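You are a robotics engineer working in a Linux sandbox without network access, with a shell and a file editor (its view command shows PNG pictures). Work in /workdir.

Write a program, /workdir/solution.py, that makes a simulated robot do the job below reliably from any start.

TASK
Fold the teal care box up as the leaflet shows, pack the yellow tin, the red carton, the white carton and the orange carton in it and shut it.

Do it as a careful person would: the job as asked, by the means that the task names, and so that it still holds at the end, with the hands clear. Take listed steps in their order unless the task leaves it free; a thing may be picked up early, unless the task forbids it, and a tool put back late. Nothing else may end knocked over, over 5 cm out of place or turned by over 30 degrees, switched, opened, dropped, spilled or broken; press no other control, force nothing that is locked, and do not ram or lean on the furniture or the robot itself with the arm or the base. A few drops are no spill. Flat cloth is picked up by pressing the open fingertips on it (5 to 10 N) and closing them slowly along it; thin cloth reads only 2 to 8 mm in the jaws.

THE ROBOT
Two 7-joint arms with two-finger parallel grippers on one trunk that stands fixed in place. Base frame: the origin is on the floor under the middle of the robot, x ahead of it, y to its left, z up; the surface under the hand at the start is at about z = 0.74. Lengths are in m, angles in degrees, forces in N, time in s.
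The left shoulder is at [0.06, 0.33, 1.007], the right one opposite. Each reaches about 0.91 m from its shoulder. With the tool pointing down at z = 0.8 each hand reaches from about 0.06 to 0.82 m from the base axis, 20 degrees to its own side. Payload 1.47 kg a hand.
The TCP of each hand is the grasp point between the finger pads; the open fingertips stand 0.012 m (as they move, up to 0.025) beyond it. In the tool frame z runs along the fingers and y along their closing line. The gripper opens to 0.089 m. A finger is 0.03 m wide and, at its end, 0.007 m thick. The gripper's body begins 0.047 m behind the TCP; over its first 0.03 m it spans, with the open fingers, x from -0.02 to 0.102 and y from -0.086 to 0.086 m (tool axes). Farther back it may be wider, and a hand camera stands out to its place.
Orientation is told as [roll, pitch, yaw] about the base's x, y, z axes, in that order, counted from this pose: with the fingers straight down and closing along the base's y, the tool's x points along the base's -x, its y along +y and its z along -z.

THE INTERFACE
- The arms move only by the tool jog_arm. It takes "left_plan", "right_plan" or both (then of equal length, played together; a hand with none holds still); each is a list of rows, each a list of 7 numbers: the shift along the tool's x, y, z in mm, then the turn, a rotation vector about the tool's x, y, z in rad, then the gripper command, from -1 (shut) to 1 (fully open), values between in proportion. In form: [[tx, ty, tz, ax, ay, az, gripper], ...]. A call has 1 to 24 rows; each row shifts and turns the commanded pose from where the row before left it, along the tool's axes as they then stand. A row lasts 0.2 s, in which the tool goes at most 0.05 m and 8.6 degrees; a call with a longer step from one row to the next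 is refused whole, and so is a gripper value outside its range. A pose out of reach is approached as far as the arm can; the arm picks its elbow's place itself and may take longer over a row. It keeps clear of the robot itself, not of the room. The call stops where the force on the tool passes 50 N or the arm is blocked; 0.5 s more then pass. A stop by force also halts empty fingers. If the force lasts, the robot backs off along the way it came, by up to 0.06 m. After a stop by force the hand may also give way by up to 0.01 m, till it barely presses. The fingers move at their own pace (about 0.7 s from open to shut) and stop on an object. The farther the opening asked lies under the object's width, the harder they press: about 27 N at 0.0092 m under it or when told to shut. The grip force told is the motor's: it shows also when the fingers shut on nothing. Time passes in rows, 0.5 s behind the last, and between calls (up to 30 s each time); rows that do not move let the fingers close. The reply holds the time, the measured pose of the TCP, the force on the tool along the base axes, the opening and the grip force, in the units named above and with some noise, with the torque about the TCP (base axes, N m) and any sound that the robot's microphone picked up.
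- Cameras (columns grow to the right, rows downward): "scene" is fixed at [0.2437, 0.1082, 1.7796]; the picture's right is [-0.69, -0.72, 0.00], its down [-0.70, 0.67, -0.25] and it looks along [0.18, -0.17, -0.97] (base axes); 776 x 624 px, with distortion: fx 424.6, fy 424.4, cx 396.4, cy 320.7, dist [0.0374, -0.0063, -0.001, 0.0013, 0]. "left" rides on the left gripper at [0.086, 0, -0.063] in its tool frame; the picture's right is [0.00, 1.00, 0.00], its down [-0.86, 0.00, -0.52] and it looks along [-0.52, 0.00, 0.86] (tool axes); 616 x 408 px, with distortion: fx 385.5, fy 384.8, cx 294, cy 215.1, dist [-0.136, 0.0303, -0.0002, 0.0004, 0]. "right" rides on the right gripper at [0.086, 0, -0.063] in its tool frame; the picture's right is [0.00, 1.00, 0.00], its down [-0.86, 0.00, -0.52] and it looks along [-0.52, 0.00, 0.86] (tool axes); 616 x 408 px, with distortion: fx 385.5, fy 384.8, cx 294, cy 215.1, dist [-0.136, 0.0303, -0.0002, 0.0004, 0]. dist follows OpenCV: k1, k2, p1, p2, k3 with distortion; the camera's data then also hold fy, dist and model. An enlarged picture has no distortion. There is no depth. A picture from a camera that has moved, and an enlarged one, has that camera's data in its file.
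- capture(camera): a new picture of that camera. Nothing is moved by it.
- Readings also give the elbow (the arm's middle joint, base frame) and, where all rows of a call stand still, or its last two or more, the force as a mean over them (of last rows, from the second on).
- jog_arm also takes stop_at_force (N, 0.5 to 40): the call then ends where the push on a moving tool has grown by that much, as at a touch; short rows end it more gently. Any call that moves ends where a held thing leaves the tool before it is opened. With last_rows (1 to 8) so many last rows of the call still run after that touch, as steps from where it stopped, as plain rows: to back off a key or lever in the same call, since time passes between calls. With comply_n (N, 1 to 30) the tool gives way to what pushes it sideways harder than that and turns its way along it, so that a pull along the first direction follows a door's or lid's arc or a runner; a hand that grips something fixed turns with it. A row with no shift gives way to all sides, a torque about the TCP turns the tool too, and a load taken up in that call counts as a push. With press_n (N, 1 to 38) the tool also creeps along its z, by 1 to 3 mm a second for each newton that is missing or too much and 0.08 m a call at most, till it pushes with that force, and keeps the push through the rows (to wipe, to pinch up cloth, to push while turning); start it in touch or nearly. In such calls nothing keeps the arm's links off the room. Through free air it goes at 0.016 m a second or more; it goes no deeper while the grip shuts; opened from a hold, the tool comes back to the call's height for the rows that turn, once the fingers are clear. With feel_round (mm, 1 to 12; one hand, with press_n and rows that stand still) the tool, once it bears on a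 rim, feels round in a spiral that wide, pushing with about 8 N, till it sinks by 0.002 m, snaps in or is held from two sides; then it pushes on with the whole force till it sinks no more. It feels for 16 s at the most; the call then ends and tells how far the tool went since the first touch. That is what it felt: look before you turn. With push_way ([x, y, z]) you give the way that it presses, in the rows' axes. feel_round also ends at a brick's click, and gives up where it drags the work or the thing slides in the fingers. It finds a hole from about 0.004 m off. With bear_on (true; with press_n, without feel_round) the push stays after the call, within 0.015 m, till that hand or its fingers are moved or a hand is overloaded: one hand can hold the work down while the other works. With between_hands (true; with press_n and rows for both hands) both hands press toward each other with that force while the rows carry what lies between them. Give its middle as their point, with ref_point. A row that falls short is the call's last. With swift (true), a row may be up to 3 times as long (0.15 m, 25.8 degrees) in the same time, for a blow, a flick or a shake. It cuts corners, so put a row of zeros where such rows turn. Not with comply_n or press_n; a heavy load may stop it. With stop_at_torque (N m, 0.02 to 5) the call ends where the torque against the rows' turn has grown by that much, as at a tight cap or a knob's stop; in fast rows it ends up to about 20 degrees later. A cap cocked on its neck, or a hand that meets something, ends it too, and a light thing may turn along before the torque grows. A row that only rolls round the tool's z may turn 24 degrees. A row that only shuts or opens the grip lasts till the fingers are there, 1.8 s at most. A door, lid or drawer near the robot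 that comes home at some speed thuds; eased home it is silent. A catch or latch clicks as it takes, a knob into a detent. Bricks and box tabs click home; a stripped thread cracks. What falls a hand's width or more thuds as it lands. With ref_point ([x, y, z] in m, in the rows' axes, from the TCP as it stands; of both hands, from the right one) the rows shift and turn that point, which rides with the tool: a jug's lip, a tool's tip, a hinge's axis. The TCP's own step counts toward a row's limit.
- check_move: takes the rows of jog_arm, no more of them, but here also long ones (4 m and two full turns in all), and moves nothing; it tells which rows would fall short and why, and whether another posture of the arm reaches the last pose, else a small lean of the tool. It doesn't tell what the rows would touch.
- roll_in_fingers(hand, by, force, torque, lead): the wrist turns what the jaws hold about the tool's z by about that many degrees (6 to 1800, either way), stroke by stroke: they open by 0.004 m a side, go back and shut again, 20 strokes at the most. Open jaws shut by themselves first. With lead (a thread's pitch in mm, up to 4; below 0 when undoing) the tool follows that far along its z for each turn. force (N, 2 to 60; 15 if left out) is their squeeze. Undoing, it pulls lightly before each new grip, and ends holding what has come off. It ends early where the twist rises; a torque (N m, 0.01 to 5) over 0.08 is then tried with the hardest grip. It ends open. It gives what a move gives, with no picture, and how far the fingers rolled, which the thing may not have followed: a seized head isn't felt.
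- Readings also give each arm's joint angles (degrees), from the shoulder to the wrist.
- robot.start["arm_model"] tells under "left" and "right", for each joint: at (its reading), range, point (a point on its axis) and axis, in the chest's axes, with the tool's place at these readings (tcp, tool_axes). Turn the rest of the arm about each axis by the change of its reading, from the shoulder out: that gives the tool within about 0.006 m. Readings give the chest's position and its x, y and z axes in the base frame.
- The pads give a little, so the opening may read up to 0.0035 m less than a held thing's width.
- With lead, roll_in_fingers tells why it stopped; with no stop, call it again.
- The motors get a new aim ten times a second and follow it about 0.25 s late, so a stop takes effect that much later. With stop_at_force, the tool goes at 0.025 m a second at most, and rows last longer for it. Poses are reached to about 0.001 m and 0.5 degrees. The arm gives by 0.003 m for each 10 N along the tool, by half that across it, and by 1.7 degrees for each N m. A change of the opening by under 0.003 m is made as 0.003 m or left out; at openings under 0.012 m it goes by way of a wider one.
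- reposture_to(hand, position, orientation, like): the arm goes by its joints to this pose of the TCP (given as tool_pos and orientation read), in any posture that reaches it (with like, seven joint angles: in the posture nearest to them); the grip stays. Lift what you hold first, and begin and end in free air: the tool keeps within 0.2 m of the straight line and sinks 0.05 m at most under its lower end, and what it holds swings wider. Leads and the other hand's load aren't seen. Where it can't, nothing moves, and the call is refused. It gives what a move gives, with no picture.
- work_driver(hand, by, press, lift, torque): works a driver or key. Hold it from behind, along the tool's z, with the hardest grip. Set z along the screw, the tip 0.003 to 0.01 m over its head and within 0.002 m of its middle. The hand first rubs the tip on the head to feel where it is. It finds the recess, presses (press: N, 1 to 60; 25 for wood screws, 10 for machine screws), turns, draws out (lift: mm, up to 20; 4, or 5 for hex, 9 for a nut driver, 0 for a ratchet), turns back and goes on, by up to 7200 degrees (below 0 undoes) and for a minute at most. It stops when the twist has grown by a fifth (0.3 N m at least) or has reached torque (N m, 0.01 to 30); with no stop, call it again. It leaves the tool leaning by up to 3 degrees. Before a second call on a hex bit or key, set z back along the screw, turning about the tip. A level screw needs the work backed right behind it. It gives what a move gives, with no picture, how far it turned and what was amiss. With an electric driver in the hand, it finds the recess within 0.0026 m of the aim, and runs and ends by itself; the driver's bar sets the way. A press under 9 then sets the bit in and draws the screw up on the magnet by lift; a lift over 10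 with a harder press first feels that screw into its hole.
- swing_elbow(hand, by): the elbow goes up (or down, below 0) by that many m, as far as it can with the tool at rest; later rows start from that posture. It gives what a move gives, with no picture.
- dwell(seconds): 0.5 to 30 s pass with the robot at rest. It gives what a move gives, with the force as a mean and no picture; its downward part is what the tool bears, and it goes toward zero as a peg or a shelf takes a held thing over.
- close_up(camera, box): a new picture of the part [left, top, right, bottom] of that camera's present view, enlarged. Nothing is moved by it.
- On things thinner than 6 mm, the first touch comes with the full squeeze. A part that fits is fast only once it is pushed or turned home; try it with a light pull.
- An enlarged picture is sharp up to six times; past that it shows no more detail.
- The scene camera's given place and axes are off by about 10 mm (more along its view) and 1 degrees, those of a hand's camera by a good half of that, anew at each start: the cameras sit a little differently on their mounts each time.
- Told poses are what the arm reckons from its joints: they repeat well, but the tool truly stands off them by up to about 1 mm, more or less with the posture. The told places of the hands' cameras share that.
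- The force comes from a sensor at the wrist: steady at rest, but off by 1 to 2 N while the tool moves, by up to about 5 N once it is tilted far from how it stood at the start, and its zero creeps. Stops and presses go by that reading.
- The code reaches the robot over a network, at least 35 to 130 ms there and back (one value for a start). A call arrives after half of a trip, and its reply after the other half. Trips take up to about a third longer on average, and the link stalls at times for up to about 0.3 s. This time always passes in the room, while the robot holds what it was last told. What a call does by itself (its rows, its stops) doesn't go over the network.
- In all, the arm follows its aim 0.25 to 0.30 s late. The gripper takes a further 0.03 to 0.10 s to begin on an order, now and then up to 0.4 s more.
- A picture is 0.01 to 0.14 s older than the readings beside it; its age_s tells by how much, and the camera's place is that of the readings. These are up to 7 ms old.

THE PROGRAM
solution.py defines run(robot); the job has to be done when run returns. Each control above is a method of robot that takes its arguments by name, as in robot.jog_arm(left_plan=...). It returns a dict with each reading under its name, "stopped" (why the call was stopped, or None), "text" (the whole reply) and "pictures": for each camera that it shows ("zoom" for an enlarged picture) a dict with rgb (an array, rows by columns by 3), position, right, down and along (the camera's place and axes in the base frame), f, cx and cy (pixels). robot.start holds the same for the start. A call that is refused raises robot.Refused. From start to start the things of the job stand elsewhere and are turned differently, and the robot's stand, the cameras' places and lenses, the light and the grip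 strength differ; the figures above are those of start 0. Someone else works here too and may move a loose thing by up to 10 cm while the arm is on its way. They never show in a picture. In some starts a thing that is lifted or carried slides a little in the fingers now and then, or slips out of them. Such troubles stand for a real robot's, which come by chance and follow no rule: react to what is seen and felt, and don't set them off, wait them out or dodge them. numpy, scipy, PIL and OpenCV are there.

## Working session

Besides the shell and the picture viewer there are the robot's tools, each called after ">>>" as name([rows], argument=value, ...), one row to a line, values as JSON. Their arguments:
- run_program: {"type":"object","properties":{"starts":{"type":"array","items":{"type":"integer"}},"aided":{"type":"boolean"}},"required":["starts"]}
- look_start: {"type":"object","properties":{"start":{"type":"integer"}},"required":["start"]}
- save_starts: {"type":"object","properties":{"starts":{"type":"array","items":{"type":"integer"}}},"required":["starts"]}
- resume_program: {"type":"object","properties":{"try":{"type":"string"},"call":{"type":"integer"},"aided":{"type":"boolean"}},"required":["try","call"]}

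Start 0 reads:
time: 0.0
left_tool_pos: [0.4504, 0.2553, 1.0384]
left_orientation: [-0.1, 0.0, 0.1]
left_ft_force: [0.0, 0.0, 0.0]
left_ft_torque: [0.0, 0.0, 0.0]
left_gripper_width: 0.0887
left_grip_force: 0.0
left_joint angles: [71.9, -27.1, -50.1, 120.6, -20.9, 78.4, -150.5]
left_elbow: [0.066, 0.441, 1.2831]
right_tool_pos: [0.4213, -0.192, 1.0595]
right_orientation: [0.1, -0.1, -0.1]
right_ft_force: [0.0, 0.0, 0.0]
right_ft_torque: [0.0, 0.0, 0.0]
right_gripper_width: 0.0887
right_grip_force: 0.0
right_joint angles: [81.7, -29.9, -47.7, 119.1, -21.8, 82.6, -138.9]
right_elbow: [0.082, -0.4501, 1.279]
chest position: [-0.0, 0.0, 1.0069]
chest axes: [[1.0, 0.0004, 0.0], [-0.0004, 1.0, 0.0], [0.0, 0.0, 1.0]]
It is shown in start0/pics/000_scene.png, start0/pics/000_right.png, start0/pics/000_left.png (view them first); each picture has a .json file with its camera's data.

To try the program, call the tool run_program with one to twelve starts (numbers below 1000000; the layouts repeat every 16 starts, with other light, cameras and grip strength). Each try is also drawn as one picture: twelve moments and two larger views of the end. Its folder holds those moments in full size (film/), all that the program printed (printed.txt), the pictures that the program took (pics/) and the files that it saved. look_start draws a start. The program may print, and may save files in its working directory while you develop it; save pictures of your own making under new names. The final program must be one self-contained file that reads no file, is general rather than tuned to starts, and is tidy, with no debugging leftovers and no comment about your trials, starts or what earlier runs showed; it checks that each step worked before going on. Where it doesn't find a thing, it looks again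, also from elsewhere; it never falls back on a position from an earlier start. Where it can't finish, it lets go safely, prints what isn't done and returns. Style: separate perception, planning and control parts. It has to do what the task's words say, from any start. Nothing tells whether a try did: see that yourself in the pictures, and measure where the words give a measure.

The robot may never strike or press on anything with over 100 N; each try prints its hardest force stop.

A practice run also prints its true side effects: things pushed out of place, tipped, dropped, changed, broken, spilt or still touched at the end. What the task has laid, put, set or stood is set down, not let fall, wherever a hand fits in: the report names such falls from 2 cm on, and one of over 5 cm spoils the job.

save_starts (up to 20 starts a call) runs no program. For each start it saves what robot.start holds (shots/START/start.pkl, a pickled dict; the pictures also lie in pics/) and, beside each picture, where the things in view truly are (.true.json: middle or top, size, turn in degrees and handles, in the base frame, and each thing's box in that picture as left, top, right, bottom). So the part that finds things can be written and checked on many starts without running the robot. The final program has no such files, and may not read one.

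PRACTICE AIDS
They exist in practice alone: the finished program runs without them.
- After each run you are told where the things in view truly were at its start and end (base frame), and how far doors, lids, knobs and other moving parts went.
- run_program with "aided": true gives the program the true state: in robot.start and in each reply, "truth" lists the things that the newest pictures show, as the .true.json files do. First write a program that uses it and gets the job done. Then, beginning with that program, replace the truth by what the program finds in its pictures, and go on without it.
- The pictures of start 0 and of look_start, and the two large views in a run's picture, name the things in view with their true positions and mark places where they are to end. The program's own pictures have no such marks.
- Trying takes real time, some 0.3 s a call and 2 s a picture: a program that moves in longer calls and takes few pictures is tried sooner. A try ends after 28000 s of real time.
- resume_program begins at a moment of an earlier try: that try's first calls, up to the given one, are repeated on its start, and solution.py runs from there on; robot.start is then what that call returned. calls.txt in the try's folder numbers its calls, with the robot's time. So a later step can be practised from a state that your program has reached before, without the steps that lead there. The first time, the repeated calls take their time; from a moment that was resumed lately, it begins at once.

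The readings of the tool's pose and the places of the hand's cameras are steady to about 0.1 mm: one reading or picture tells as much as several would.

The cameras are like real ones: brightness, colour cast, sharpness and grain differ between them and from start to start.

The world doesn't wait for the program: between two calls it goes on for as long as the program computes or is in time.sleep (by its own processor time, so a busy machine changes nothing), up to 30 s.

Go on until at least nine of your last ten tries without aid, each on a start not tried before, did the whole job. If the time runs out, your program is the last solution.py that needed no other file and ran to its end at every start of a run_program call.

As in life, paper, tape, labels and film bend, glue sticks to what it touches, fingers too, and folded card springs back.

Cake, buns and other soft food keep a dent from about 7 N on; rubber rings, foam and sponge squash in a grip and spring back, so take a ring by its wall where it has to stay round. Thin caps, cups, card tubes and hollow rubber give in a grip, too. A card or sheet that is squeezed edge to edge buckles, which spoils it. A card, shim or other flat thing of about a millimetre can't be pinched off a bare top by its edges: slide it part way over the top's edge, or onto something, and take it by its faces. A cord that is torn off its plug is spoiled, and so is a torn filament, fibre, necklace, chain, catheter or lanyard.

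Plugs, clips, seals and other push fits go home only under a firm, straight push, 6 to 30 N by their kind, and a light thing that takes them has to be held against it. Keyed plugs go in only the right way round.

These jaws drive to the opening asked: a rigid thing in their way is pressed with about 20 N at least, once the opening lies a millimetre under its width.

```bash
cd /workdir; ls -laR . | head -50; cat start0/pics/*.json; nproc; free -g; python3 -V; pip list 2>/dev/null
```

```text
.:
total 16
drwxr-xr-x  4 agent agent 4096 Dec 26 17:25 .
drwxr-xr-x 22 root  root  4096 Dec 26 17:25 ..
drwxr-xr-x  2 agent agent 4096 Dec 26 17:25 pics
drwxr-xr-x  3 agent agent 4096 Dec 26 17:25 start0

./pics:
total 8
drwxr-xr-x 2 agent agent 4096 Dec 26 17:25 .
drwxr-xr-x 4 agent agent 4096 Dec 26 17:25 ..

./start0:
total 12
drwxr-xr-x 3 agent agent 4096 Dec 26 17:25 .
drwxr-xr-x 4 agent agent 4096 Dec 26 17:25 ..
drwxr-xr-x 2 agent agent 4096 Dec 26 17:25 pics

./start0/pics:
total 1312
drwxr-xr-x 2 agent agent   4096 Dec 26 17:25 .
drwxr-xr-x 3 agent agent   4096 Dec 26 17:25 ..
-rw-r--r-- 1 agent agent    273 Jan  1  1970 000_left.json
-rw-r--r-- 1 agent agent 325146 Jan  1  1970 000_left.png
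-rw-r--r-- 1 agent agent    270 Jan  1  1970 000_right.json
-rw-r--r-- 1 agent agent 288202 Jan  1  1970 000_right.png
-rw-r--r-- 1 agent agent    276 Jan  1  1970 000_scene.json
-rw-r--r-- 1 agent agent 702338 Jan  1  1970 000_scene.png
{"position": [0.3644, 0.2557, 1.1011], "right": [-0.0022, 1.0, -0.0013], "down": [0.8556, 0.0026, 0.5176], "along": [0.5176, 0.0002, -0.8556], "f": 385.5, "cx": 294.0, "cy": 215.1, "fy": 384.8, "dist": [-0.136, 0.0303, -0.0002, 0.0004, 0], "model": "radial", "age_s": 0.05}{"position": [0.335, -0.1923, 1.1223], "right": [0.0007, 1.0, 0.0009], "down": [0.855, -0.001, 0.5186], "along": [0.5186, 0.0004, -0.855], "f": 385.5, "cx": 294.0, "cy": 215.1, "fy": 384.8, "dist": [-0.136, 0.0303, -0.0002, 0.0004, 0], "model": "radial", "age_s": 0.023}{"position": [0.2437, 0.1082, 1.7796], "right": [-0.6918, -0.7221, 0.0], "down": [-0.6988, 0.6695, -0.2518], "along": [0.1819, -0.1742, -0.9678], "f": 424.6, "cx": 396.4, "cy": 320.7, "fy": 424.4, "dist": [0.0374, -0.0063, -0.001, 0.0013, 0], "model": "radial", "age_s": 0.02}2
               total        used        free      shared  buff/cache   available
Mem:               3           0           3           0           0           3
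Swap:              0           0           0
Python 3.13.15
```

View /workdir/start0/pics/000_scene.png

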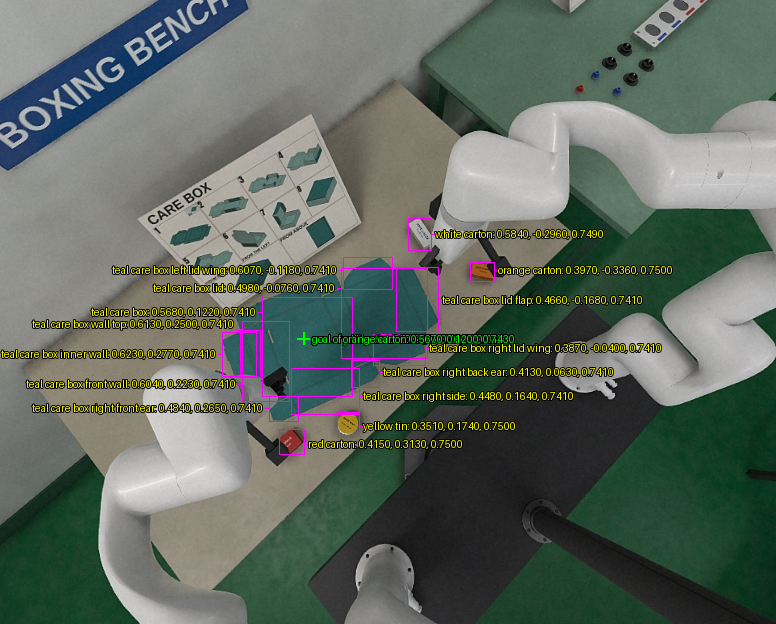

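View /workdir/start0/pics/000_left.png

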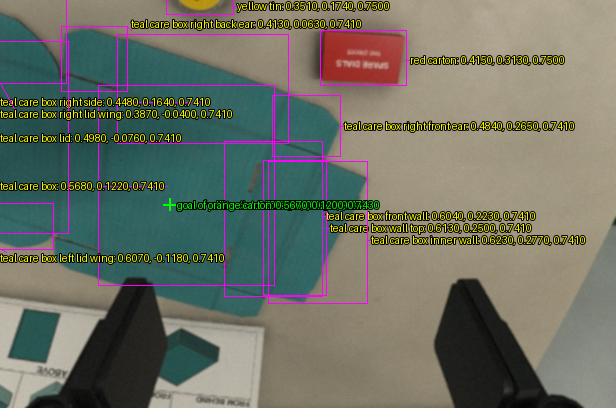

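View /workdir/start0/pics/000_right.png

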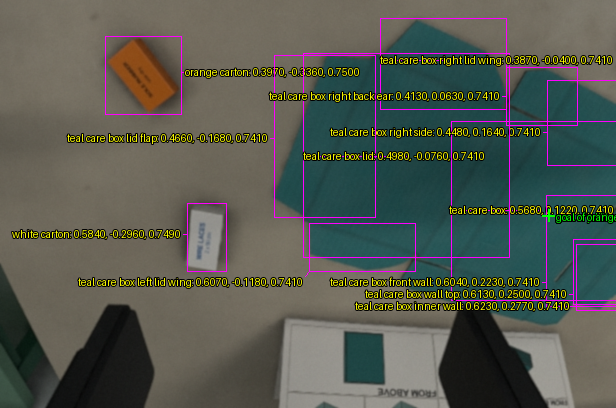

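>>> save_starts(starts=[0,1,2,3,4,5,6,7,8,9,10,11,12,13,14,15])

```text
shots/0: start.pkl, pics/000_scene.true.json, pics/000_right.true.json, pics/000_left.true.json
shots/1: start.pkl, pics/000_scene.true.json, pics/000_right.true.json, pics/000_left.true.json
shots/2: start.pkl, pics/000_scene.true.json, pics/000_right.true.json, pics/000_left.true.json
shots/3: start.pkl, pics/000_scene.true.json, pics/000_right.true.json, pics/000_left.true.json
shots/4: start.pkl, pics/000_scene.true.json, pics/000_right.true.json, pics/000_left.true.json
shots/5: start.pkl, pics/000_scene.true.json, pics/000_right.true.json, pics/000_left.true.json
shots/6: start.pkl, pics/000_scene.true.json, pics/000_right.true.json, pics/000_left.true.json
shots/7: start.pkl, pics/000_scene.true.json, pics/000_right.true.json, pics/000_left.true.json
shots/8: start.pkl, pics/000_scene.true.json, pics/000_right.true.json, pics/000_left.true.json
shots/9: start.pkl, pics/000_scene.true.json, pics/000_right.true.json, pics/000_left.true.json
shots/10: start.pkl, pics/000_scene.true.json, pics/000_right.true.json, pics/000_left.true.json
shots/11: start.pkl, pics/000_scene.true.json, pics/000_right.true.json, pics/000_left.true.json
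shots/12: start.pkl, pics/000_scene.true.json, pics/000_right.true.json, pics/000_left.true.json
shots/13: start.pkl, pics/000_scene.true.json, pics/000_right.true.json, pics/000_left.true.json
shots/14: start.pkl, pics/000_scene.true.json, pics/000_right.true.json, pics/000_left.true.json
shots/15: start.pkl, pics/000_scene.true.json, pics/000_right.true.json, pics/000_left.true.json
```

```bash
cd /workdir; ls -R shots/0; cat shots/0/pics/000_scene.true.json; python3 -c "
import pickle
s=pickle.load(open('shots/0/start.pkl','rb'))
for k,v in s.items():
    if k=='pictures':
        for c,p in v.items(): print(c,{a:(b if a!='rgb' else b.shape) for a,b in p.items()})
    else: print(k,':',v)
"; python3 -c "
import numpy,scipy,cv2,PIL;print(numpy.__version__,scipy.__version__,cv2.__version__,PIL.__version__)"; python3 -c "import mujoco"; python3 -c "import matplotlib"; which gcc g++
```

```text
shots/0:
pics
start.pkl

shots/0/pics:
000_left.json
000_left.png
000_left.true.json
000_right.json
000_right.png
000_right.true.json
000_scene.json
000_scene.png
000_scene.true.json
{"time_s": 0.0, "things": [{"name": "teal care box", "centre": [0.568, 0.122, 0.741], "size": [0.203, 0.163, 0.003], "yaw": 160.0, "tilt": 0, "foot_top_z": [0.74, 0.743], "box": [262, 297, 352, 396]}, {"name": "yellow tin", "centre": [0.351, 0.174, 0.75], "size": [0.052, 0.052, 0.02], "yaw": -166.0, "tilt": 0, "foot_top_z": [0.74, 0.76], "box": [337, 412, 359, 435]}, {"name": "teal care box inside", "top": [0.567, 0.12, 0.743], "size": [0.176, 0.126], "yaw": 160.0}, {"name": "red carton", "centre": [0.415, 0.313, 0.75], "size": [0.07, 0.042, 0.02], "yaw": -92.0, "tilt": 0, "foot_top_z": [0.74, 0.76], "box": [279, 429, 304, 454]}, {"name": "white carton", "centre": [0.584, -0.296, 0.749], "size": [0.08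, 0.036, 0.018], "yaw": 168.0, "tilt": 0, "foot_top_z": [0.74, 0.758], "box": [408, 218, 431, 250]}, {"name": "orange carton", "centre": [0.397, -0.336, 0.75], "size": [0.06, 0.034, 0.02], "yaw": -147.0, "tilt": 0, "foot_top_z": [0.74, 0.76], "box": [470, 262, 494, 281]}, {"name": "teal care box right front ear", "centre": [0.484, 0.265, 0.741], "handles": [[0.496, 0.285, 0.741]], "moves": "turns", "axis": [0.94, -0.33, 0.0], "pivot": [0.474, 0.238, 0.741], "now": -0.0, "shut_open": [90.0, 0.0], "box": [269, 396, 298, 421]}, {"name": "teal care box right side", "centre": [0.448, 0.164, 0.741], "moves": "turns", "axis": [0.33, 0.94, 0.0], "pivot": [0.472, 0.155, 0.741], "now": 0.0, "shut_open": [90.0, 0.0], "box": [291, 368, 359, 414]}, {"name": "teal care box lid flap", "centre": [0.466, -0.168, 0.741], "handles": [[0.461, -0.181, 0.741]], "moves": "turns", "axis": [-0.94, 0.33, 0.0], "pivot": [0.473, -0.148, 0.741], "now": 0.0, "shut_open": [90.0, 0.0], "box": [396, 267, 438, 331]}, {"name": "teal care box front wall", "centre": [0.604, 0.223, 0.741], "moves": "turns", "axis": [0.94, -0.33, 0.0], "pivot": [0.595, 0.198, 0.741], "now": -0.0, "shut_open": [90.0, 0.0], "box": [242, 321, 289, 401]}, {"name": "teal care box wall top", "centre": [0.613, 0.25, 0.741], "moves": "turns", "axis": [0.94, -0.33, 0.0], "pivot": [0.612, 0.247, 0.741], "now": -0.0, "shut_open": [90.0, 0.0], "box": [240, 330, 260, 377]}, {"name": "teal care box inner wall", "centre": [0.623, 0.277, 0.741], "handles": [[0.629, 0.293, 0.741]], "moves": "turns", "axis": [0.94, -0.33, 0.0], "pivot": [0.615, 0.253, 0.741], "now": -0.0, "shut_open": [90.0, 0.0], "box": [222, 332, 256, 376]}, {"name": "teal care box lid", "centre": [0.498, -0.076, 0.741], "moves": "turns", "axis": [-0.94, 0.33, 0.0], "pivot":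 [0.524, -0.003, 0.741], "now": 0.0, "shut_open": [90.0, 0.0], "box": [341, 268, 427, 358]}, {"name": "teal care box right lid wing", "centre": [0.387, -0.04, 0.741], "handles": [[0.369, -0.046, 0.741]], "moves": "turns", "axis": [0.33, 0.94, 0.0], "pivot": [0.407, -0.043, 0.741], "now": 0.0, "shut_open": [90.0, 0.0], "box": [373, 334, 425, 365]}, {"name": "teal care box right back ear", "centre": [0.413, 0.063, 0.741], "handles": [[0.409, 0.041, 0.741]], "moves": "turns", "axis": [-0.94, 0.33, 0.0], "pivot": [0.421, 0.091, 0.741], "now": 0.0, "shut_open": [90.0, 0.0], "box": [351, 360, 379, 387]}, {"name": "teal care box left lid wing", "centre": [0.607, -0.118, 0.741], "handles": [[0.618, -0.134, 0.741]], "moves": "turns", "axis": [-0.33, -0.94, 0.0], "pivot": [0.59, -0.108, 0.741], "now": 0.0, "shut_open": [90.0, 0.0], "box": [343, 257, 392, 289]}]}stopped : None
text : time: 0.0
left_tool_pos: [0.4504, 0.2553, 1.0384]
left_orientation: [-0.1, 0.0, 0.1]
left_ft_force: [0.0, 0.0, 0.0]
left_ft_torque: [0.0, 0.0, 0.0]
left_gripper_width: 0.0887
left_grip_force: 0.0
left_joint angles: [71.9, -27.1, -50.1, 120.6, -20.9, 78.4, -150.5]
left_elbow: [0.066, 0.441, 1.2831]
right_tool_pos: [0.4213, -0.192, 1.0595]
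right_orientation: [0.1, -0.1, -0.1]
right_ft_force: [0.0, 0.0, 0.0]
right_ft_torque: [0.0, 0.0, 0.0]
right_gripper_width: 0.0887
right_grip_force: 0.0
right_joint angles: [81.7, -29.9, -47.7, 119.1, -21.8, 82.6, -138.9]
right_elbow: [0.082, -0.4501, 1.279]
chest position: [-0.0, 0.0, 1.0069]
chest axes: [[1.0, 0.0004, 0.0], [-0.0004, 1.0, 0.0], [0.0, 0.0, 1.0]]
time : 0.0
left_tool_pos : [0.4504, 0.2553, 1.0384]
left_orientation : [-0.1, 0.0, 0.1]
left_ft_force : [0.0, 0.0, 0.0]
left_ft_torque : [0.0, 0.0, 0.0]
left_gripper_width : 0.0887
left_grip_force : 0.0
left_joint angles : [71.9, -27.1, -50.1, 120.6, -20.9, 78.4, -150.5]
left_elbow : [0.066, 0.441, 1.2831]
right_tool_pos : [0.4213, -0.192, 1.0595]
right_orientation : [0.1, -0.1, -0.1]
right_ft_force : [0.0, 0.0, 0.0]
right_ft_torque : [0.0, 0.0, 0.0]
right_gripper_width : 0.0887
right_grip_force : 0.0
right_joint angles : [81.7, -29.9, -47.7, 119.1, -21.8, 82.6, -138.9]
right_elbow : [0.082, -0.4501, 1.279]
chest position : [-0.0, 0.0, 1.0069]
chest axes : [[1.0, 0.0004, 0.0], [-0.0004, 1.0, 0.0], [0.0, 0.0, 1.0]]
scene {'position': array([0.2437, 0.1082, 1.7796]), 'right': array([-0.6918, -0.7221,  0.    ]), 'down': array([-0.6988,  0.6695, -0.2518]), 'along': array([ 0.1819, -0.1742, -0.9678]), 'f': 424.6, 'cx': 396.4, 'cy': 320.7, 'fy': 424.4, 'dist': array([ 0.0374, -0.0063, -0.001 ,  0.0013,  0.    ]), 'model': 'radial', 'age_s': 0.02, 'rgb': (624, 776, 3)}
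right {'position': array([ 0.335 , -0.1923,  1.1223]), 'right': array([7.e-04, 1.e+00, 9.e-04]), 'down': array([ 0.855 , -0.001 ,  0.5186]), 'along': array([ 5.186e-01,  4.000e-04, -8.550e-01]), 'f': 385.5, 'cx': 294.0, 'cy': 215.1, 'fy': 384.8, 'dist': array([-0.136 ,  0.0303, -0.0002,  0.0004,  0.    ]), 'model': 'radial', 'age_s': 0.023, 'rgb': (408, 616, 3)}
left {'position': array([0.3644, 0.2557, 1.1011]), 'right': array([-0.0022,  1.    , -0.0013]), 'down': array([0.8556, 0.0026, 0.5176]), 'along': array([ 5.176e-01,  2.000e-04, -8.556e-01]), 'f': 385.5, 'cx': 294.0, 'cy': 215.1, 'fy': 384.8, 'dist': array([-0.136 ,  0.0303, -0.0002,  0.0004,  0.    ]), 'model': 'radial', 'age_s': 0.05, 'rgb': (408, 616, 3)}
arm_model : {'left': {'at': [71.89, -27.14, -50.1, 120.59, -20.87, 78.37, -150.47], 'range': [[-175.0, 175.0], [-116.0, 118.0], [-175.0, 175.0], [-3.0, 181.0], [-175.0, 175.0], [-95.0, 178.0], [-175.0, 175.0]], 'point': [[0.06, 0.33, 0.0], [0.06, 0.33, 0.0], [0.0184, 0.457, 0.2607], [0.066, 0.4411, 0.2761], [0.3844, 0.2928, 0.2782], [0.3844, 0.2928, 0.2782], [0.4505, 0.2553, 0.1812]], 'axis': [[0.0, 0.0, -1.0], [0.9504, 0.3109, 0.0], [0.1418, -0.4336, -0.8899], [0.3973, 0.8483, -0.35], [-0.8526, 0.4823, 0.201], [0.4922, 0.8705, -0.001], [0.0, 0.0012, 1.0]], 'slides': [False, False, False, False, False, False, False], 'tcp': [0.4505, 0.2552, 0.0314], 'tool_axes': [[-1.0, -0.0009, 0.0], [-0.0009, 1.0, -0.0012], [0.0, -0.0012, -1.0]]}, 'right': {'at': [81.71, -29.91, -47.66, 119.06, -21.82, 82.59, -138.85], 'range': [[-175.0, 175.0], [-116.0, 118.0], [-175.0, 175.0], [-3.0, 181.0], [-175.0, 175.0], [-95.0, 178.0], [-175.0, 175.0]], 'point': [[0.06, -0.33, 0.0], [0.06, -0.33, 0.0], [0.0389, -0.4746, 0.254], [0.0818, -0.4499, 0.2716], [0.3638, -0.2424, 0.2993], [0.3638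, -0.2424, 0.2993], [0.4212, -0.1924, 0.2024]], 'axis': [[0.0, 0.0, 1.0], [-0.9895, 0.1442, 0.0], [-0.0719, -0.4935, 0.8668], [-0.574, 0.7312, 0.3686], [0.7479, 0.6514, -0.1274], [-0.6568, 0.7541, 0.0], [0.0011, 0.001, -1.0]], 'slides': [False, False, False, False, False, False, False], 'tcp': [0.4213, -0.1923, 0.0526], 'tool_axes': [[-1.0, 0.0016, -0.0011], [0.0016, 1.0, 0.001], [0.0011, 0.001, -1.0]]}}
2.3.5 1.16.1 4.12.0 12.3.0Traceback (most recent call last):
  File "<string>", line 1, in <module>
    import matplotlib
ModuleNotFoundError: No module named 'matplotlib'
which: no gcc in (/usr/local/sbin:/usr/local/bin:/usr/sbin:/usr/bin:/sbin:/bin)
which: no g++ in (/usr/local/sbin:/usr/local/bin:/usr/sbin:/usr/bin:/sbin:/bin)
```

```bash
cd /workdir; python3 -c "import mujoco; print(mujoco.__version__)"; python3 - <<'E'
import json,glob
for s in range(16):
    seen={}
    for c in ['scene','left','right']:
        for t in json.load(open(f'shots/{s}/pics/000_{c}.true.json'))['things']:
            seen[t['name']]=t
    print(s, end=' ')
    for n in ['teal care box','yellow tin','red carton','white carton','orange carton']:
        t=seen.get(n)
        if t: print(n[:5],t['centre'],t['size'],t['yaw'],end=' | ')
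        else: print(n[:5],None,end=' | ')
    print([n for n in seen if 'teal' not in n and 'carton' not in n and 'tin' not in n])
E
python3 - <<'E'
from PIL import Image
W=Image.new('RGB',(776*2,624*2))
for k in range(4):
    for i in range(4):
        s=k*4+i
        W.paste(Image.open(f'/workdir/shots/{s}/pics/000_scene.png'),((i%2)*776,(i//2)*624))
    W.save(f'/tmp/m{k}.png')
E
```

```text
3.10.0
0 teal  [0.568, 0.122, 0.741] [0.203, 0.163, 0.003] 160.0 | yello [0.351, 0.174, 0.75] [0.052, 0.052, 0.02] -166.0 | red c [0.415, 0.313, 0.75] [0.07, 0.042, 0.02] -92.0 | white [0.584, -0.296, 0.749] [0.08, 0.036, 0.018] 168.0 | orang [0.397, -0.336, 0.75] [0.06, 0.034, 0.02] -147.0 | []
1 teal  [0.548, -0.113, 0.741] [0.203, 0.163, 0.003] -5.0 | yello [0.773, 0.156, 0.75] [0.052, 0.052, 0.02] -69.0 | red c [0.608, 0.465, 0.75] [0.07, 0.042, 0.02] 175.0 | white [0.538, -0.45, 0.749] [0.08, 0.036, 0.018] -173.0 | orang [0.707, -0.317, 0.75] [0.06, 0.034, 0.02] 4.0 | []
2 teal  [0.523, 0.029, 0.741] [0.203, 0.163, 0.003] 156.0 | yello [0.381, 0.363, 0.75] [0.052, 0.052, 0.02] -128.0 | red c [0.524, 0.33, 0.75] [0.07, 0.042, 0.02] -150.0 | white [0.427, -0.373, 0.749] [0.08, 0.036, 0.018] 114.0 | orang [0.708, -0.258, 0.75] [0.06, 0.034, 0.02] 23.0 | []
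3 teal  [0.612, -0.19, 0.741] [0.203, 0.163, 0.003] 3.0 | yello [0.72, 0.224, 0.75] [0.052, 0.052, 0.02] 55.0 | red c [0.524, 0.265, 0.75] [0.07, 0.042, 0.02] 102.0 | white [0.505, -0.397, 0.749] [0.08, 0.036, 0.018] 117.0 | orang [0.712, -0.453, 0.75] [0.06, 0.034, 0.02] 111.0 | []
4 teal  [0.537, 0.105, 0.741] [0.203, 0.163, 0.003] 15.0 | yello [0.447, 0.487, 0.75] [0.052, 0.052, 0.02] -149.0 | red c [0.567, 0.496, 0.75] [0.07, 0.042, 0.02] -151.0 | white [0.677, -0.329, 0.749] [0.08, 0.036, 0.018] -83.0 | orang [0.546, -0.284, 0.75] [0.06, 0.034, 0.02] 22.0 | []
5 teal  [0.457, -0.02, 0.741] [0.203, 0.163, 0.003] 33.0 | yello [0.618, 0.363, 0.75] [0.052, 0.052, 0.02] -50.0 | red c [0.634, 0.24, 0.75] [0.07, 0.042, 0.02] -156.0 | white [0.446, -0.386, 0.749] [0.08, 0.036, 0.018] -40.0 | orang [0.451, -0.491, 0.75] [0.06, 0.034, 0.02] 157.0 | ['leaflet']
6 teal  [0.525, -0.103, 0.741] [0.203, 0.163, 0.003] 43.0 | yello [0.673, 0.362, 0.75] [0.052, 0.052, 0.02] -144.0 | red c [0.588, 0.188, 0.75] [0.07, 0.042, 0.02] 174.0 | white [0.685, -0.463, 0.749] [0.08, 0.036, 0.018] 23.0 | orang [0.547, -0.414, 0.75] [0.06, 0.034, 0.02] -178.0 | []
7 teal  [0.598, -0.069, 0.741] [0.203, 0.163, 0.003] -17.0 | yello [0.471, 0.448, 0.75] [0.052, 0.052, 0.02] -26.0 | red c [0.643, 0.349, 0.75] [0.07, 0.042, 0.02] 72.0 | white [0.626, -0.445, 0.749] [0.08, 0.036, 0.018] 98.0 | orang [0.697, -0.34, 0.75] [0.06, 0.034, 0.02] 78.0 | []
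8 teal  [0.653, -0.052, 0.741] [0.203, 0.163, 0.003] 37.0 | yello [0.666, 0.373, 0.75] [0.052, 0.052, 0.02] -1.0 | red c [0.699, 0.24, 0.75] [0.07, 0.042, 0.02] -119.0 | white [0.593, -0.441, 0.749] [0.08, 0.036, 0.018] 72.0 | orang [0.7, -0.377, 0.75] [0.06, 0.034, 0.02] 34.0 | []
9 teal  [0.392, -0.059, 0.741] [0.203, 0.163, 0.003] 13.0 | yello [0.447, 0.395, 0.75] [0.052, 0.052, 0.02] 1.0 | red c [0.465, 0.306, 0.75] [0.07, 0.042, 0.02] -135.0 | white [0.415, -0.505, 0.749] [0.08, 0.036, 0.018] 161.0 | orang [0.557, -0.384, 0.75] [0.06, 0.034, 0.02] -154.0 | []
10 teal  [0.603, -0.061, 0.741] [0.203, 0.163, 0.003] 171.0 | yello [0.556, 0.444, 0.75] [0.052, 0.052, 0.02] 11.0 | red c [0.474, 0.245, 0.75] [0.07, 0.042, 0.02] 72.0 | white [0.506, -0.471, 0.749] [0.08, 0.036, 0.018] 25.0 | orang [0.806, -0.457, 0.75] [0.06, 0.034, 0.02] 152.0 | []
11 teal  [0.494, -0.001, 0.741] [0.203, 0.163, 0.003] 17.0 | yello [0.419, 0.446, 0.75] [0.052, 0.052, 0.02] 111.0 | red c [0.648, 0.295, 0.75] [0.07, 0.042, 0.02] -28.0 | white [0.503, -0.408, 0.749] [0.08, 0.036, 0.018] 113.0 | orang [0.675, -0.263, 0.75] [0.06, 0.034, 0.02] 19.0 | []
12 teal  [0.569, 0.041, 0.741] [0.203, 0.163, 0.003] -29.0 | yello [0.511, 0.398, 0.75] [0.052, 0.052, 0.02] 50.0 | red c [0.632, 0.512, 0.75] [0.07, 0.042, 0.02] -71.0 | white [0.653, -0.297, 0.749] [0.08, 0.036, 0.018] 175.0 | orang [0.51, -0.344, 0.75] [0.06, 0.034, 0.02] 59.0 | []
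13 teal  [0.624, 0.199, 0.741] [0.203, 0.163, 0.003] 146.0 | yello [0.583, 0.622, 0.75] [0.052, 0.052, 0.02] -154.0 | red c [0.658, 0.482, 0.75] [0.07, 0.042, 0.02] -110.0 | white [0.55, -0.195, 0.749] [0.08, 0.036, 0.018] 100.0 | orang [0.586, -0.285, 0.75] [0.06, 0.034, 0.02] -154.0 | []
14 teal  [0.508, -0.112, 0.741] [0.203, 0.163, 0.003] 14.0 | yello [0.352, 0.344, 0.75] [0.052, 0.052, 0.02] 138.0 | red c [0.561, 0.279, 0.75] [0.07, 0.042, 0.02] -99.0 | white [0.409, -0.495, 0.749] [0.08, 0.036, 0.018] -91.0 | orang [0.647, -0.476, 0.75] [0.06, 0.034, 0.02] -171.0 | []
15 teal  [0.552, 0.09, 0.741] [0.203, 0.163, 0.003] -161.0 | yello [0.472, 0.335, 0.75] [0.052, 0.052, 0.02] -83.0 | red c [0.713, 0.277, 0.75] [0.07, 0.042, 0.02] 124.0 | white [0.51, -0.281, 0.749] [0.08, 0.036, 0.018] -114.0 | orang [0.658, -0.305, 0.75] [0.06, 0.034, 0.02] 112.0 | []
```

View /tmp/m0.png

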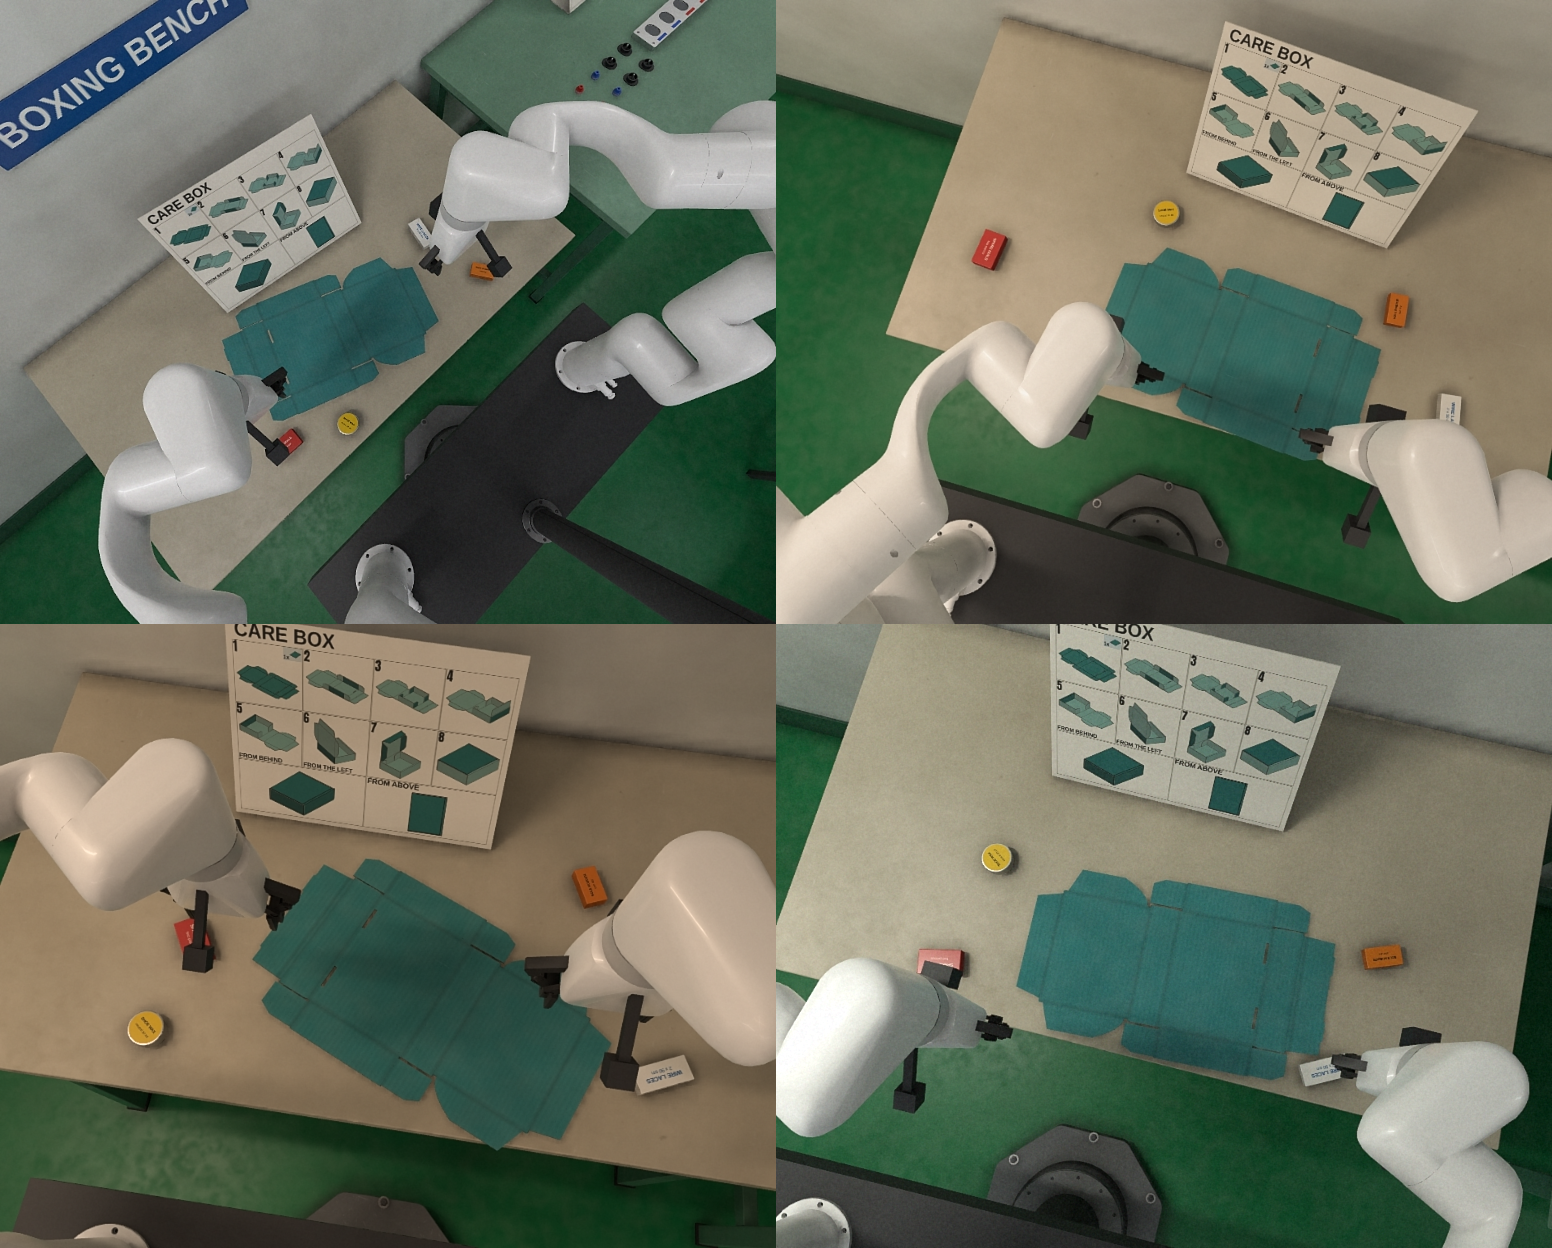

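View /tmp/m1.png

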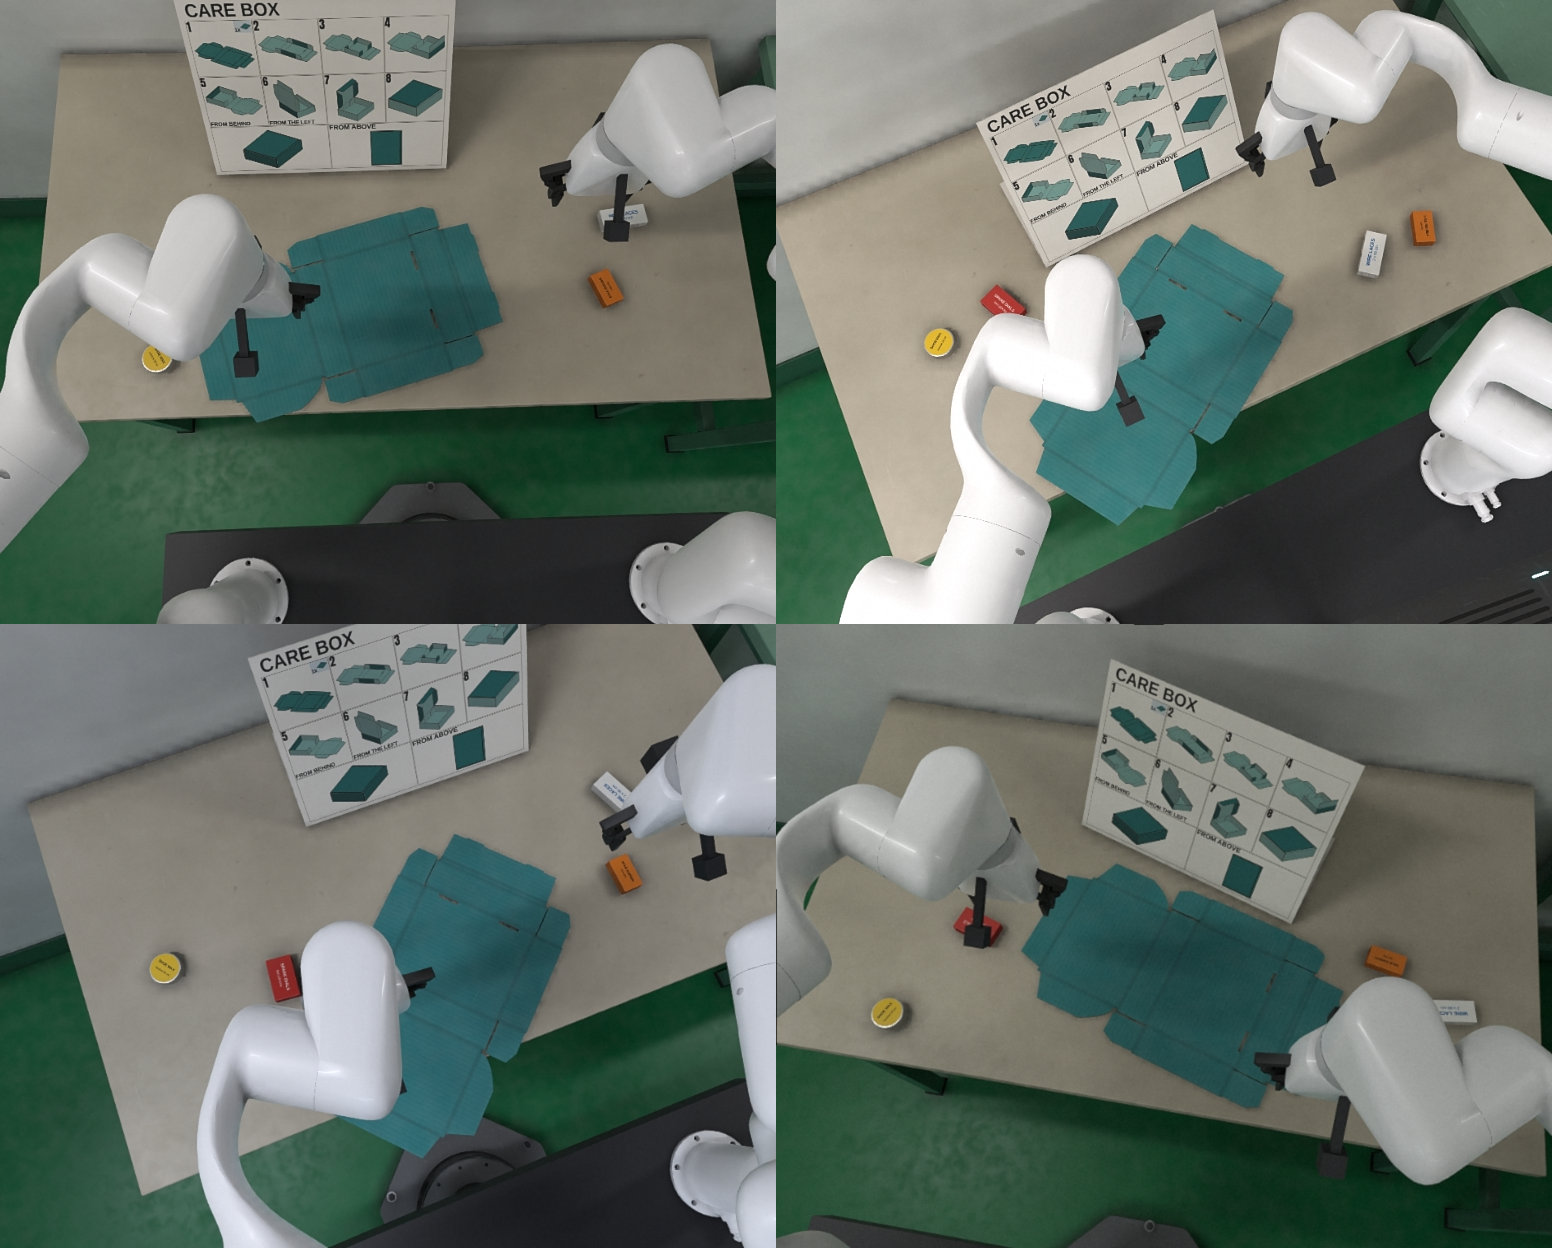

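View /tmp/m2.png

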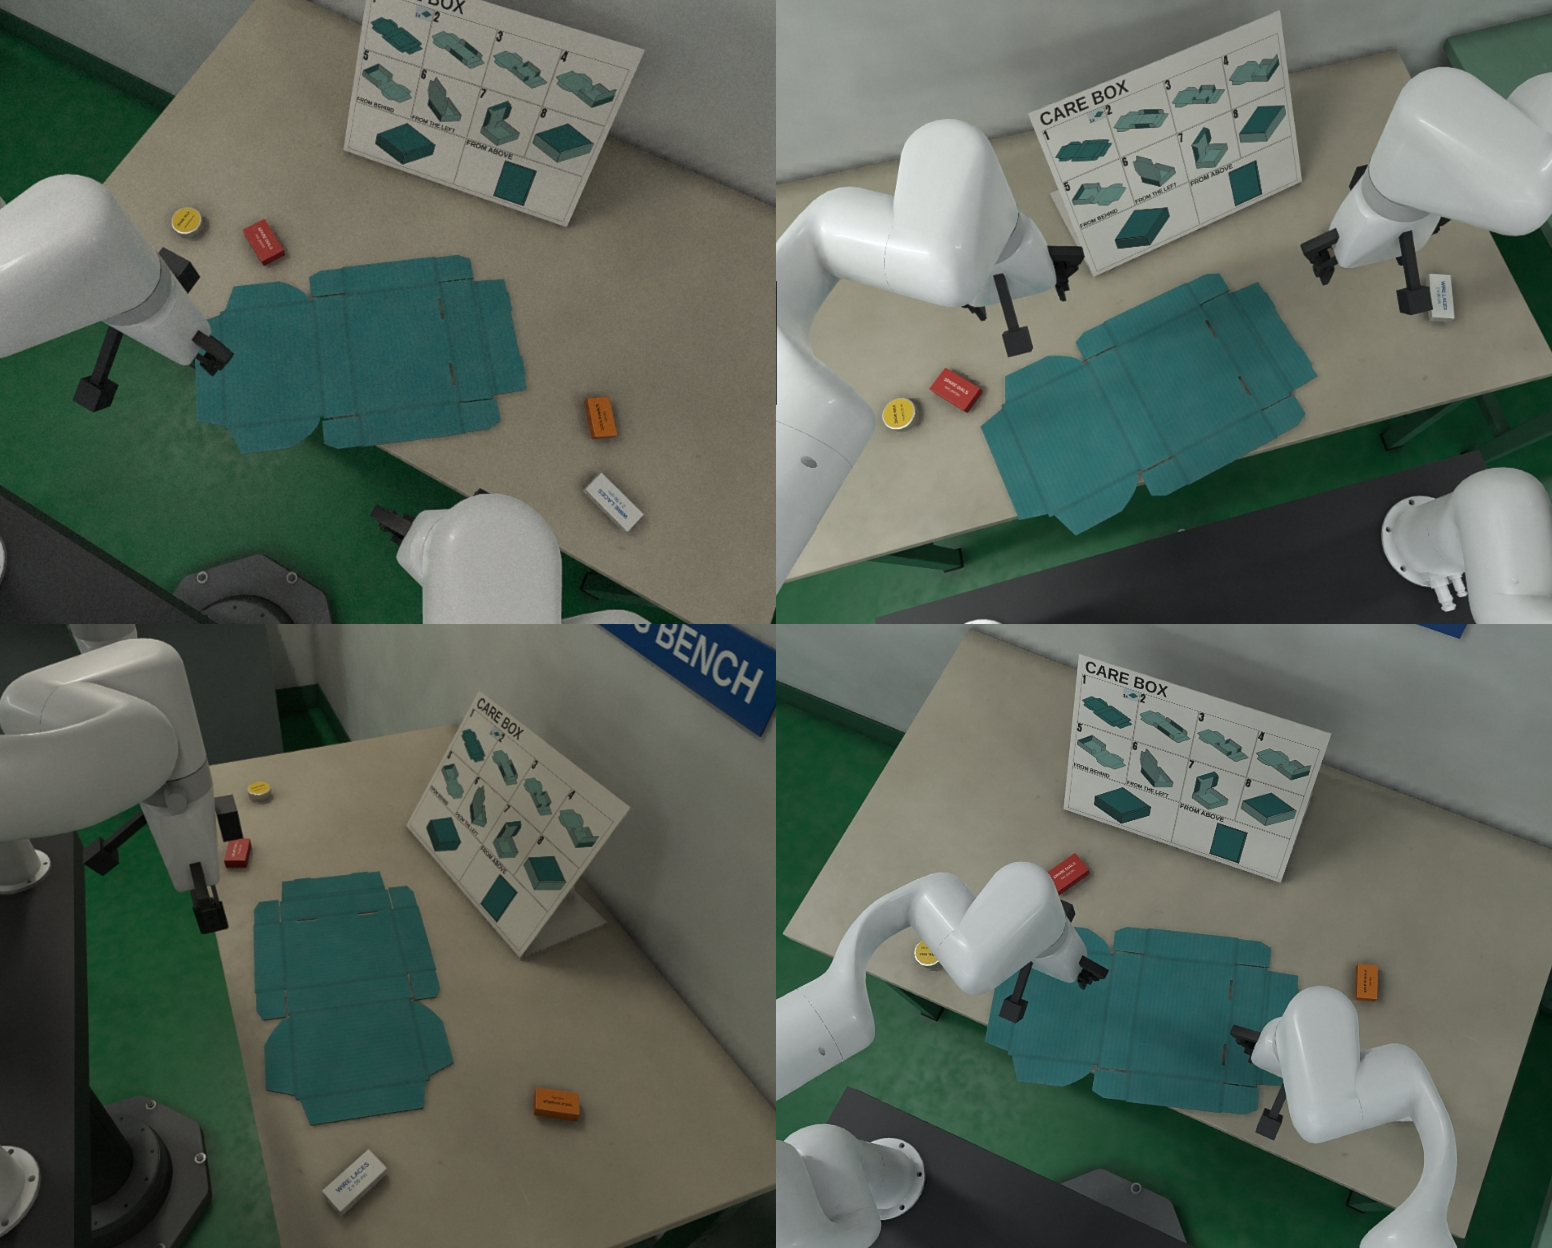

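View /tmp/m3.png

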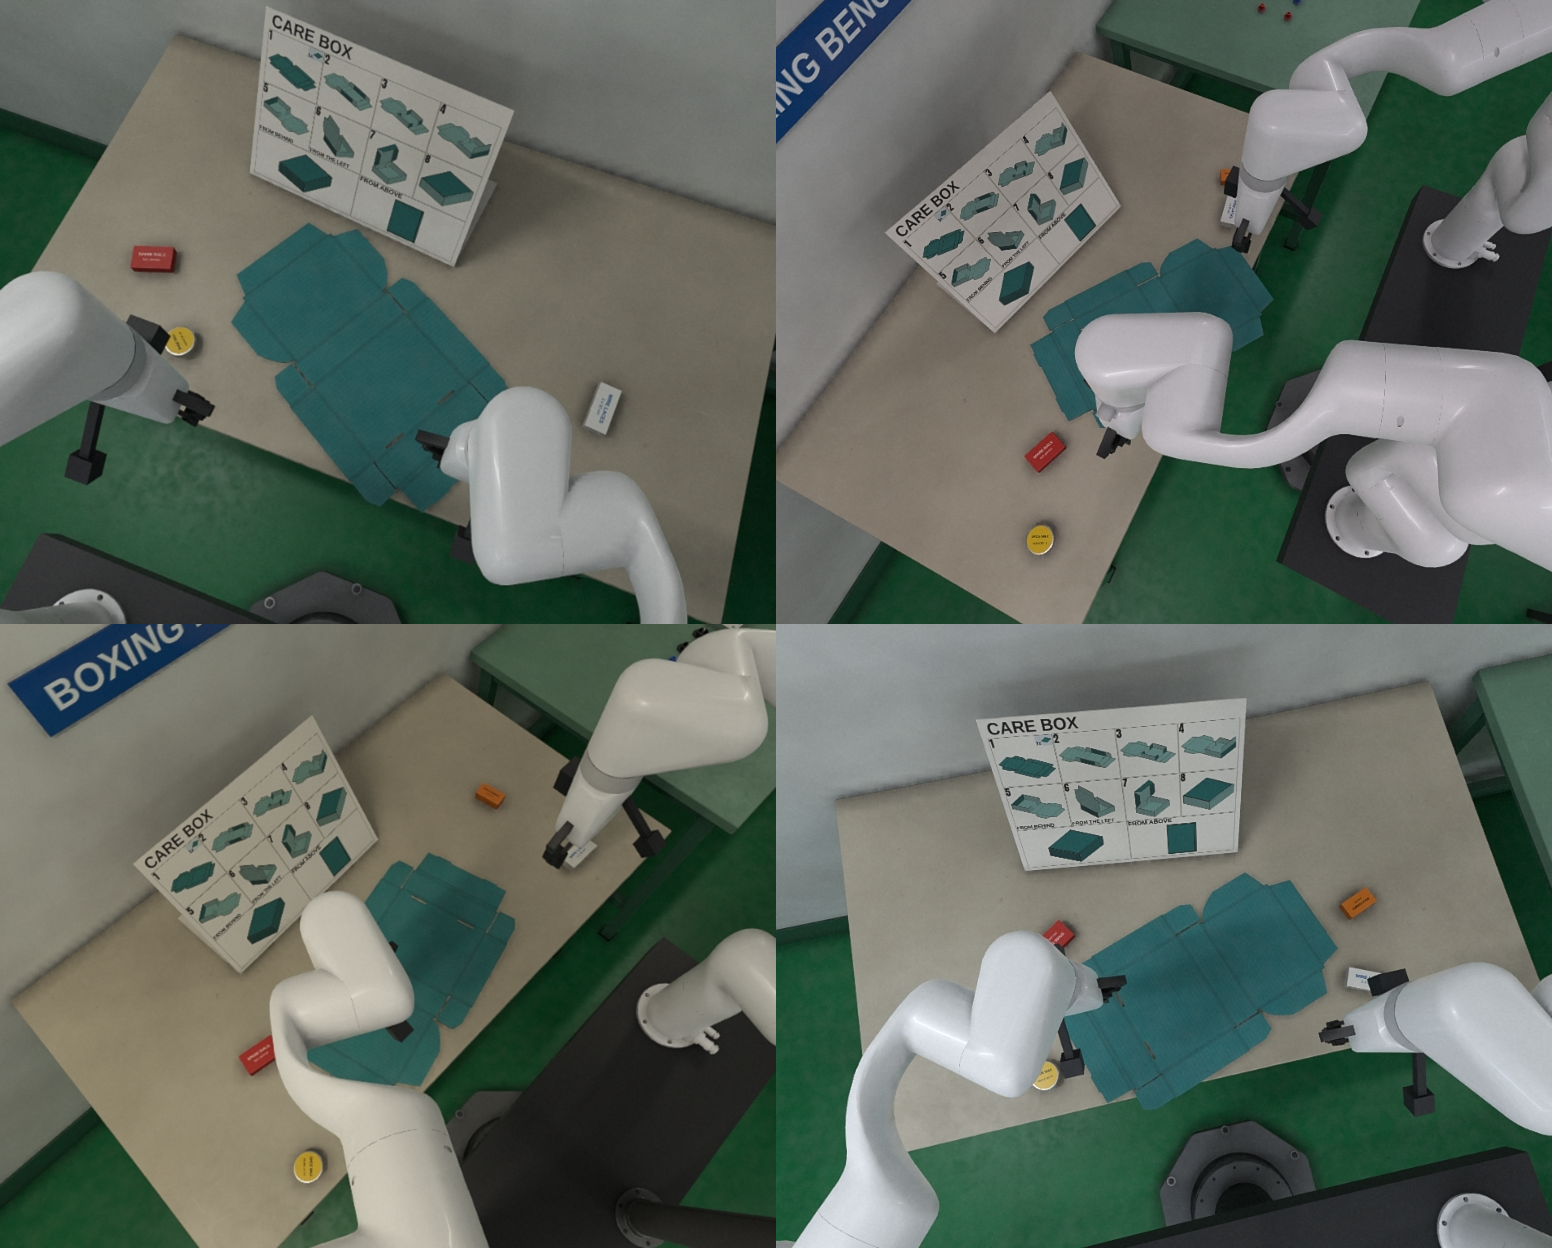

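```bash
cd /workdir; cat > solution.py <<'E'
import numpy as np, pickle
def run(robot):
    print([a for a in dir(robot) if not a.startswith('_')])
    for b in ([270,0,420,120],[400,10,570,140],[270,60,420,180],[400,80,550,210],[235,235,405,420],[390,250,570,460]):
        r=robot.close_up(camera='scene',box=b)
        print(r['text'])
        z=r['pictures']['zoom']; print({k:(v if k!='rgb' else v.shape) for k,v in z.items()})
    print(r.keys())
    for t in r['truth']: print(t)
E
```

```text
(no output)
```

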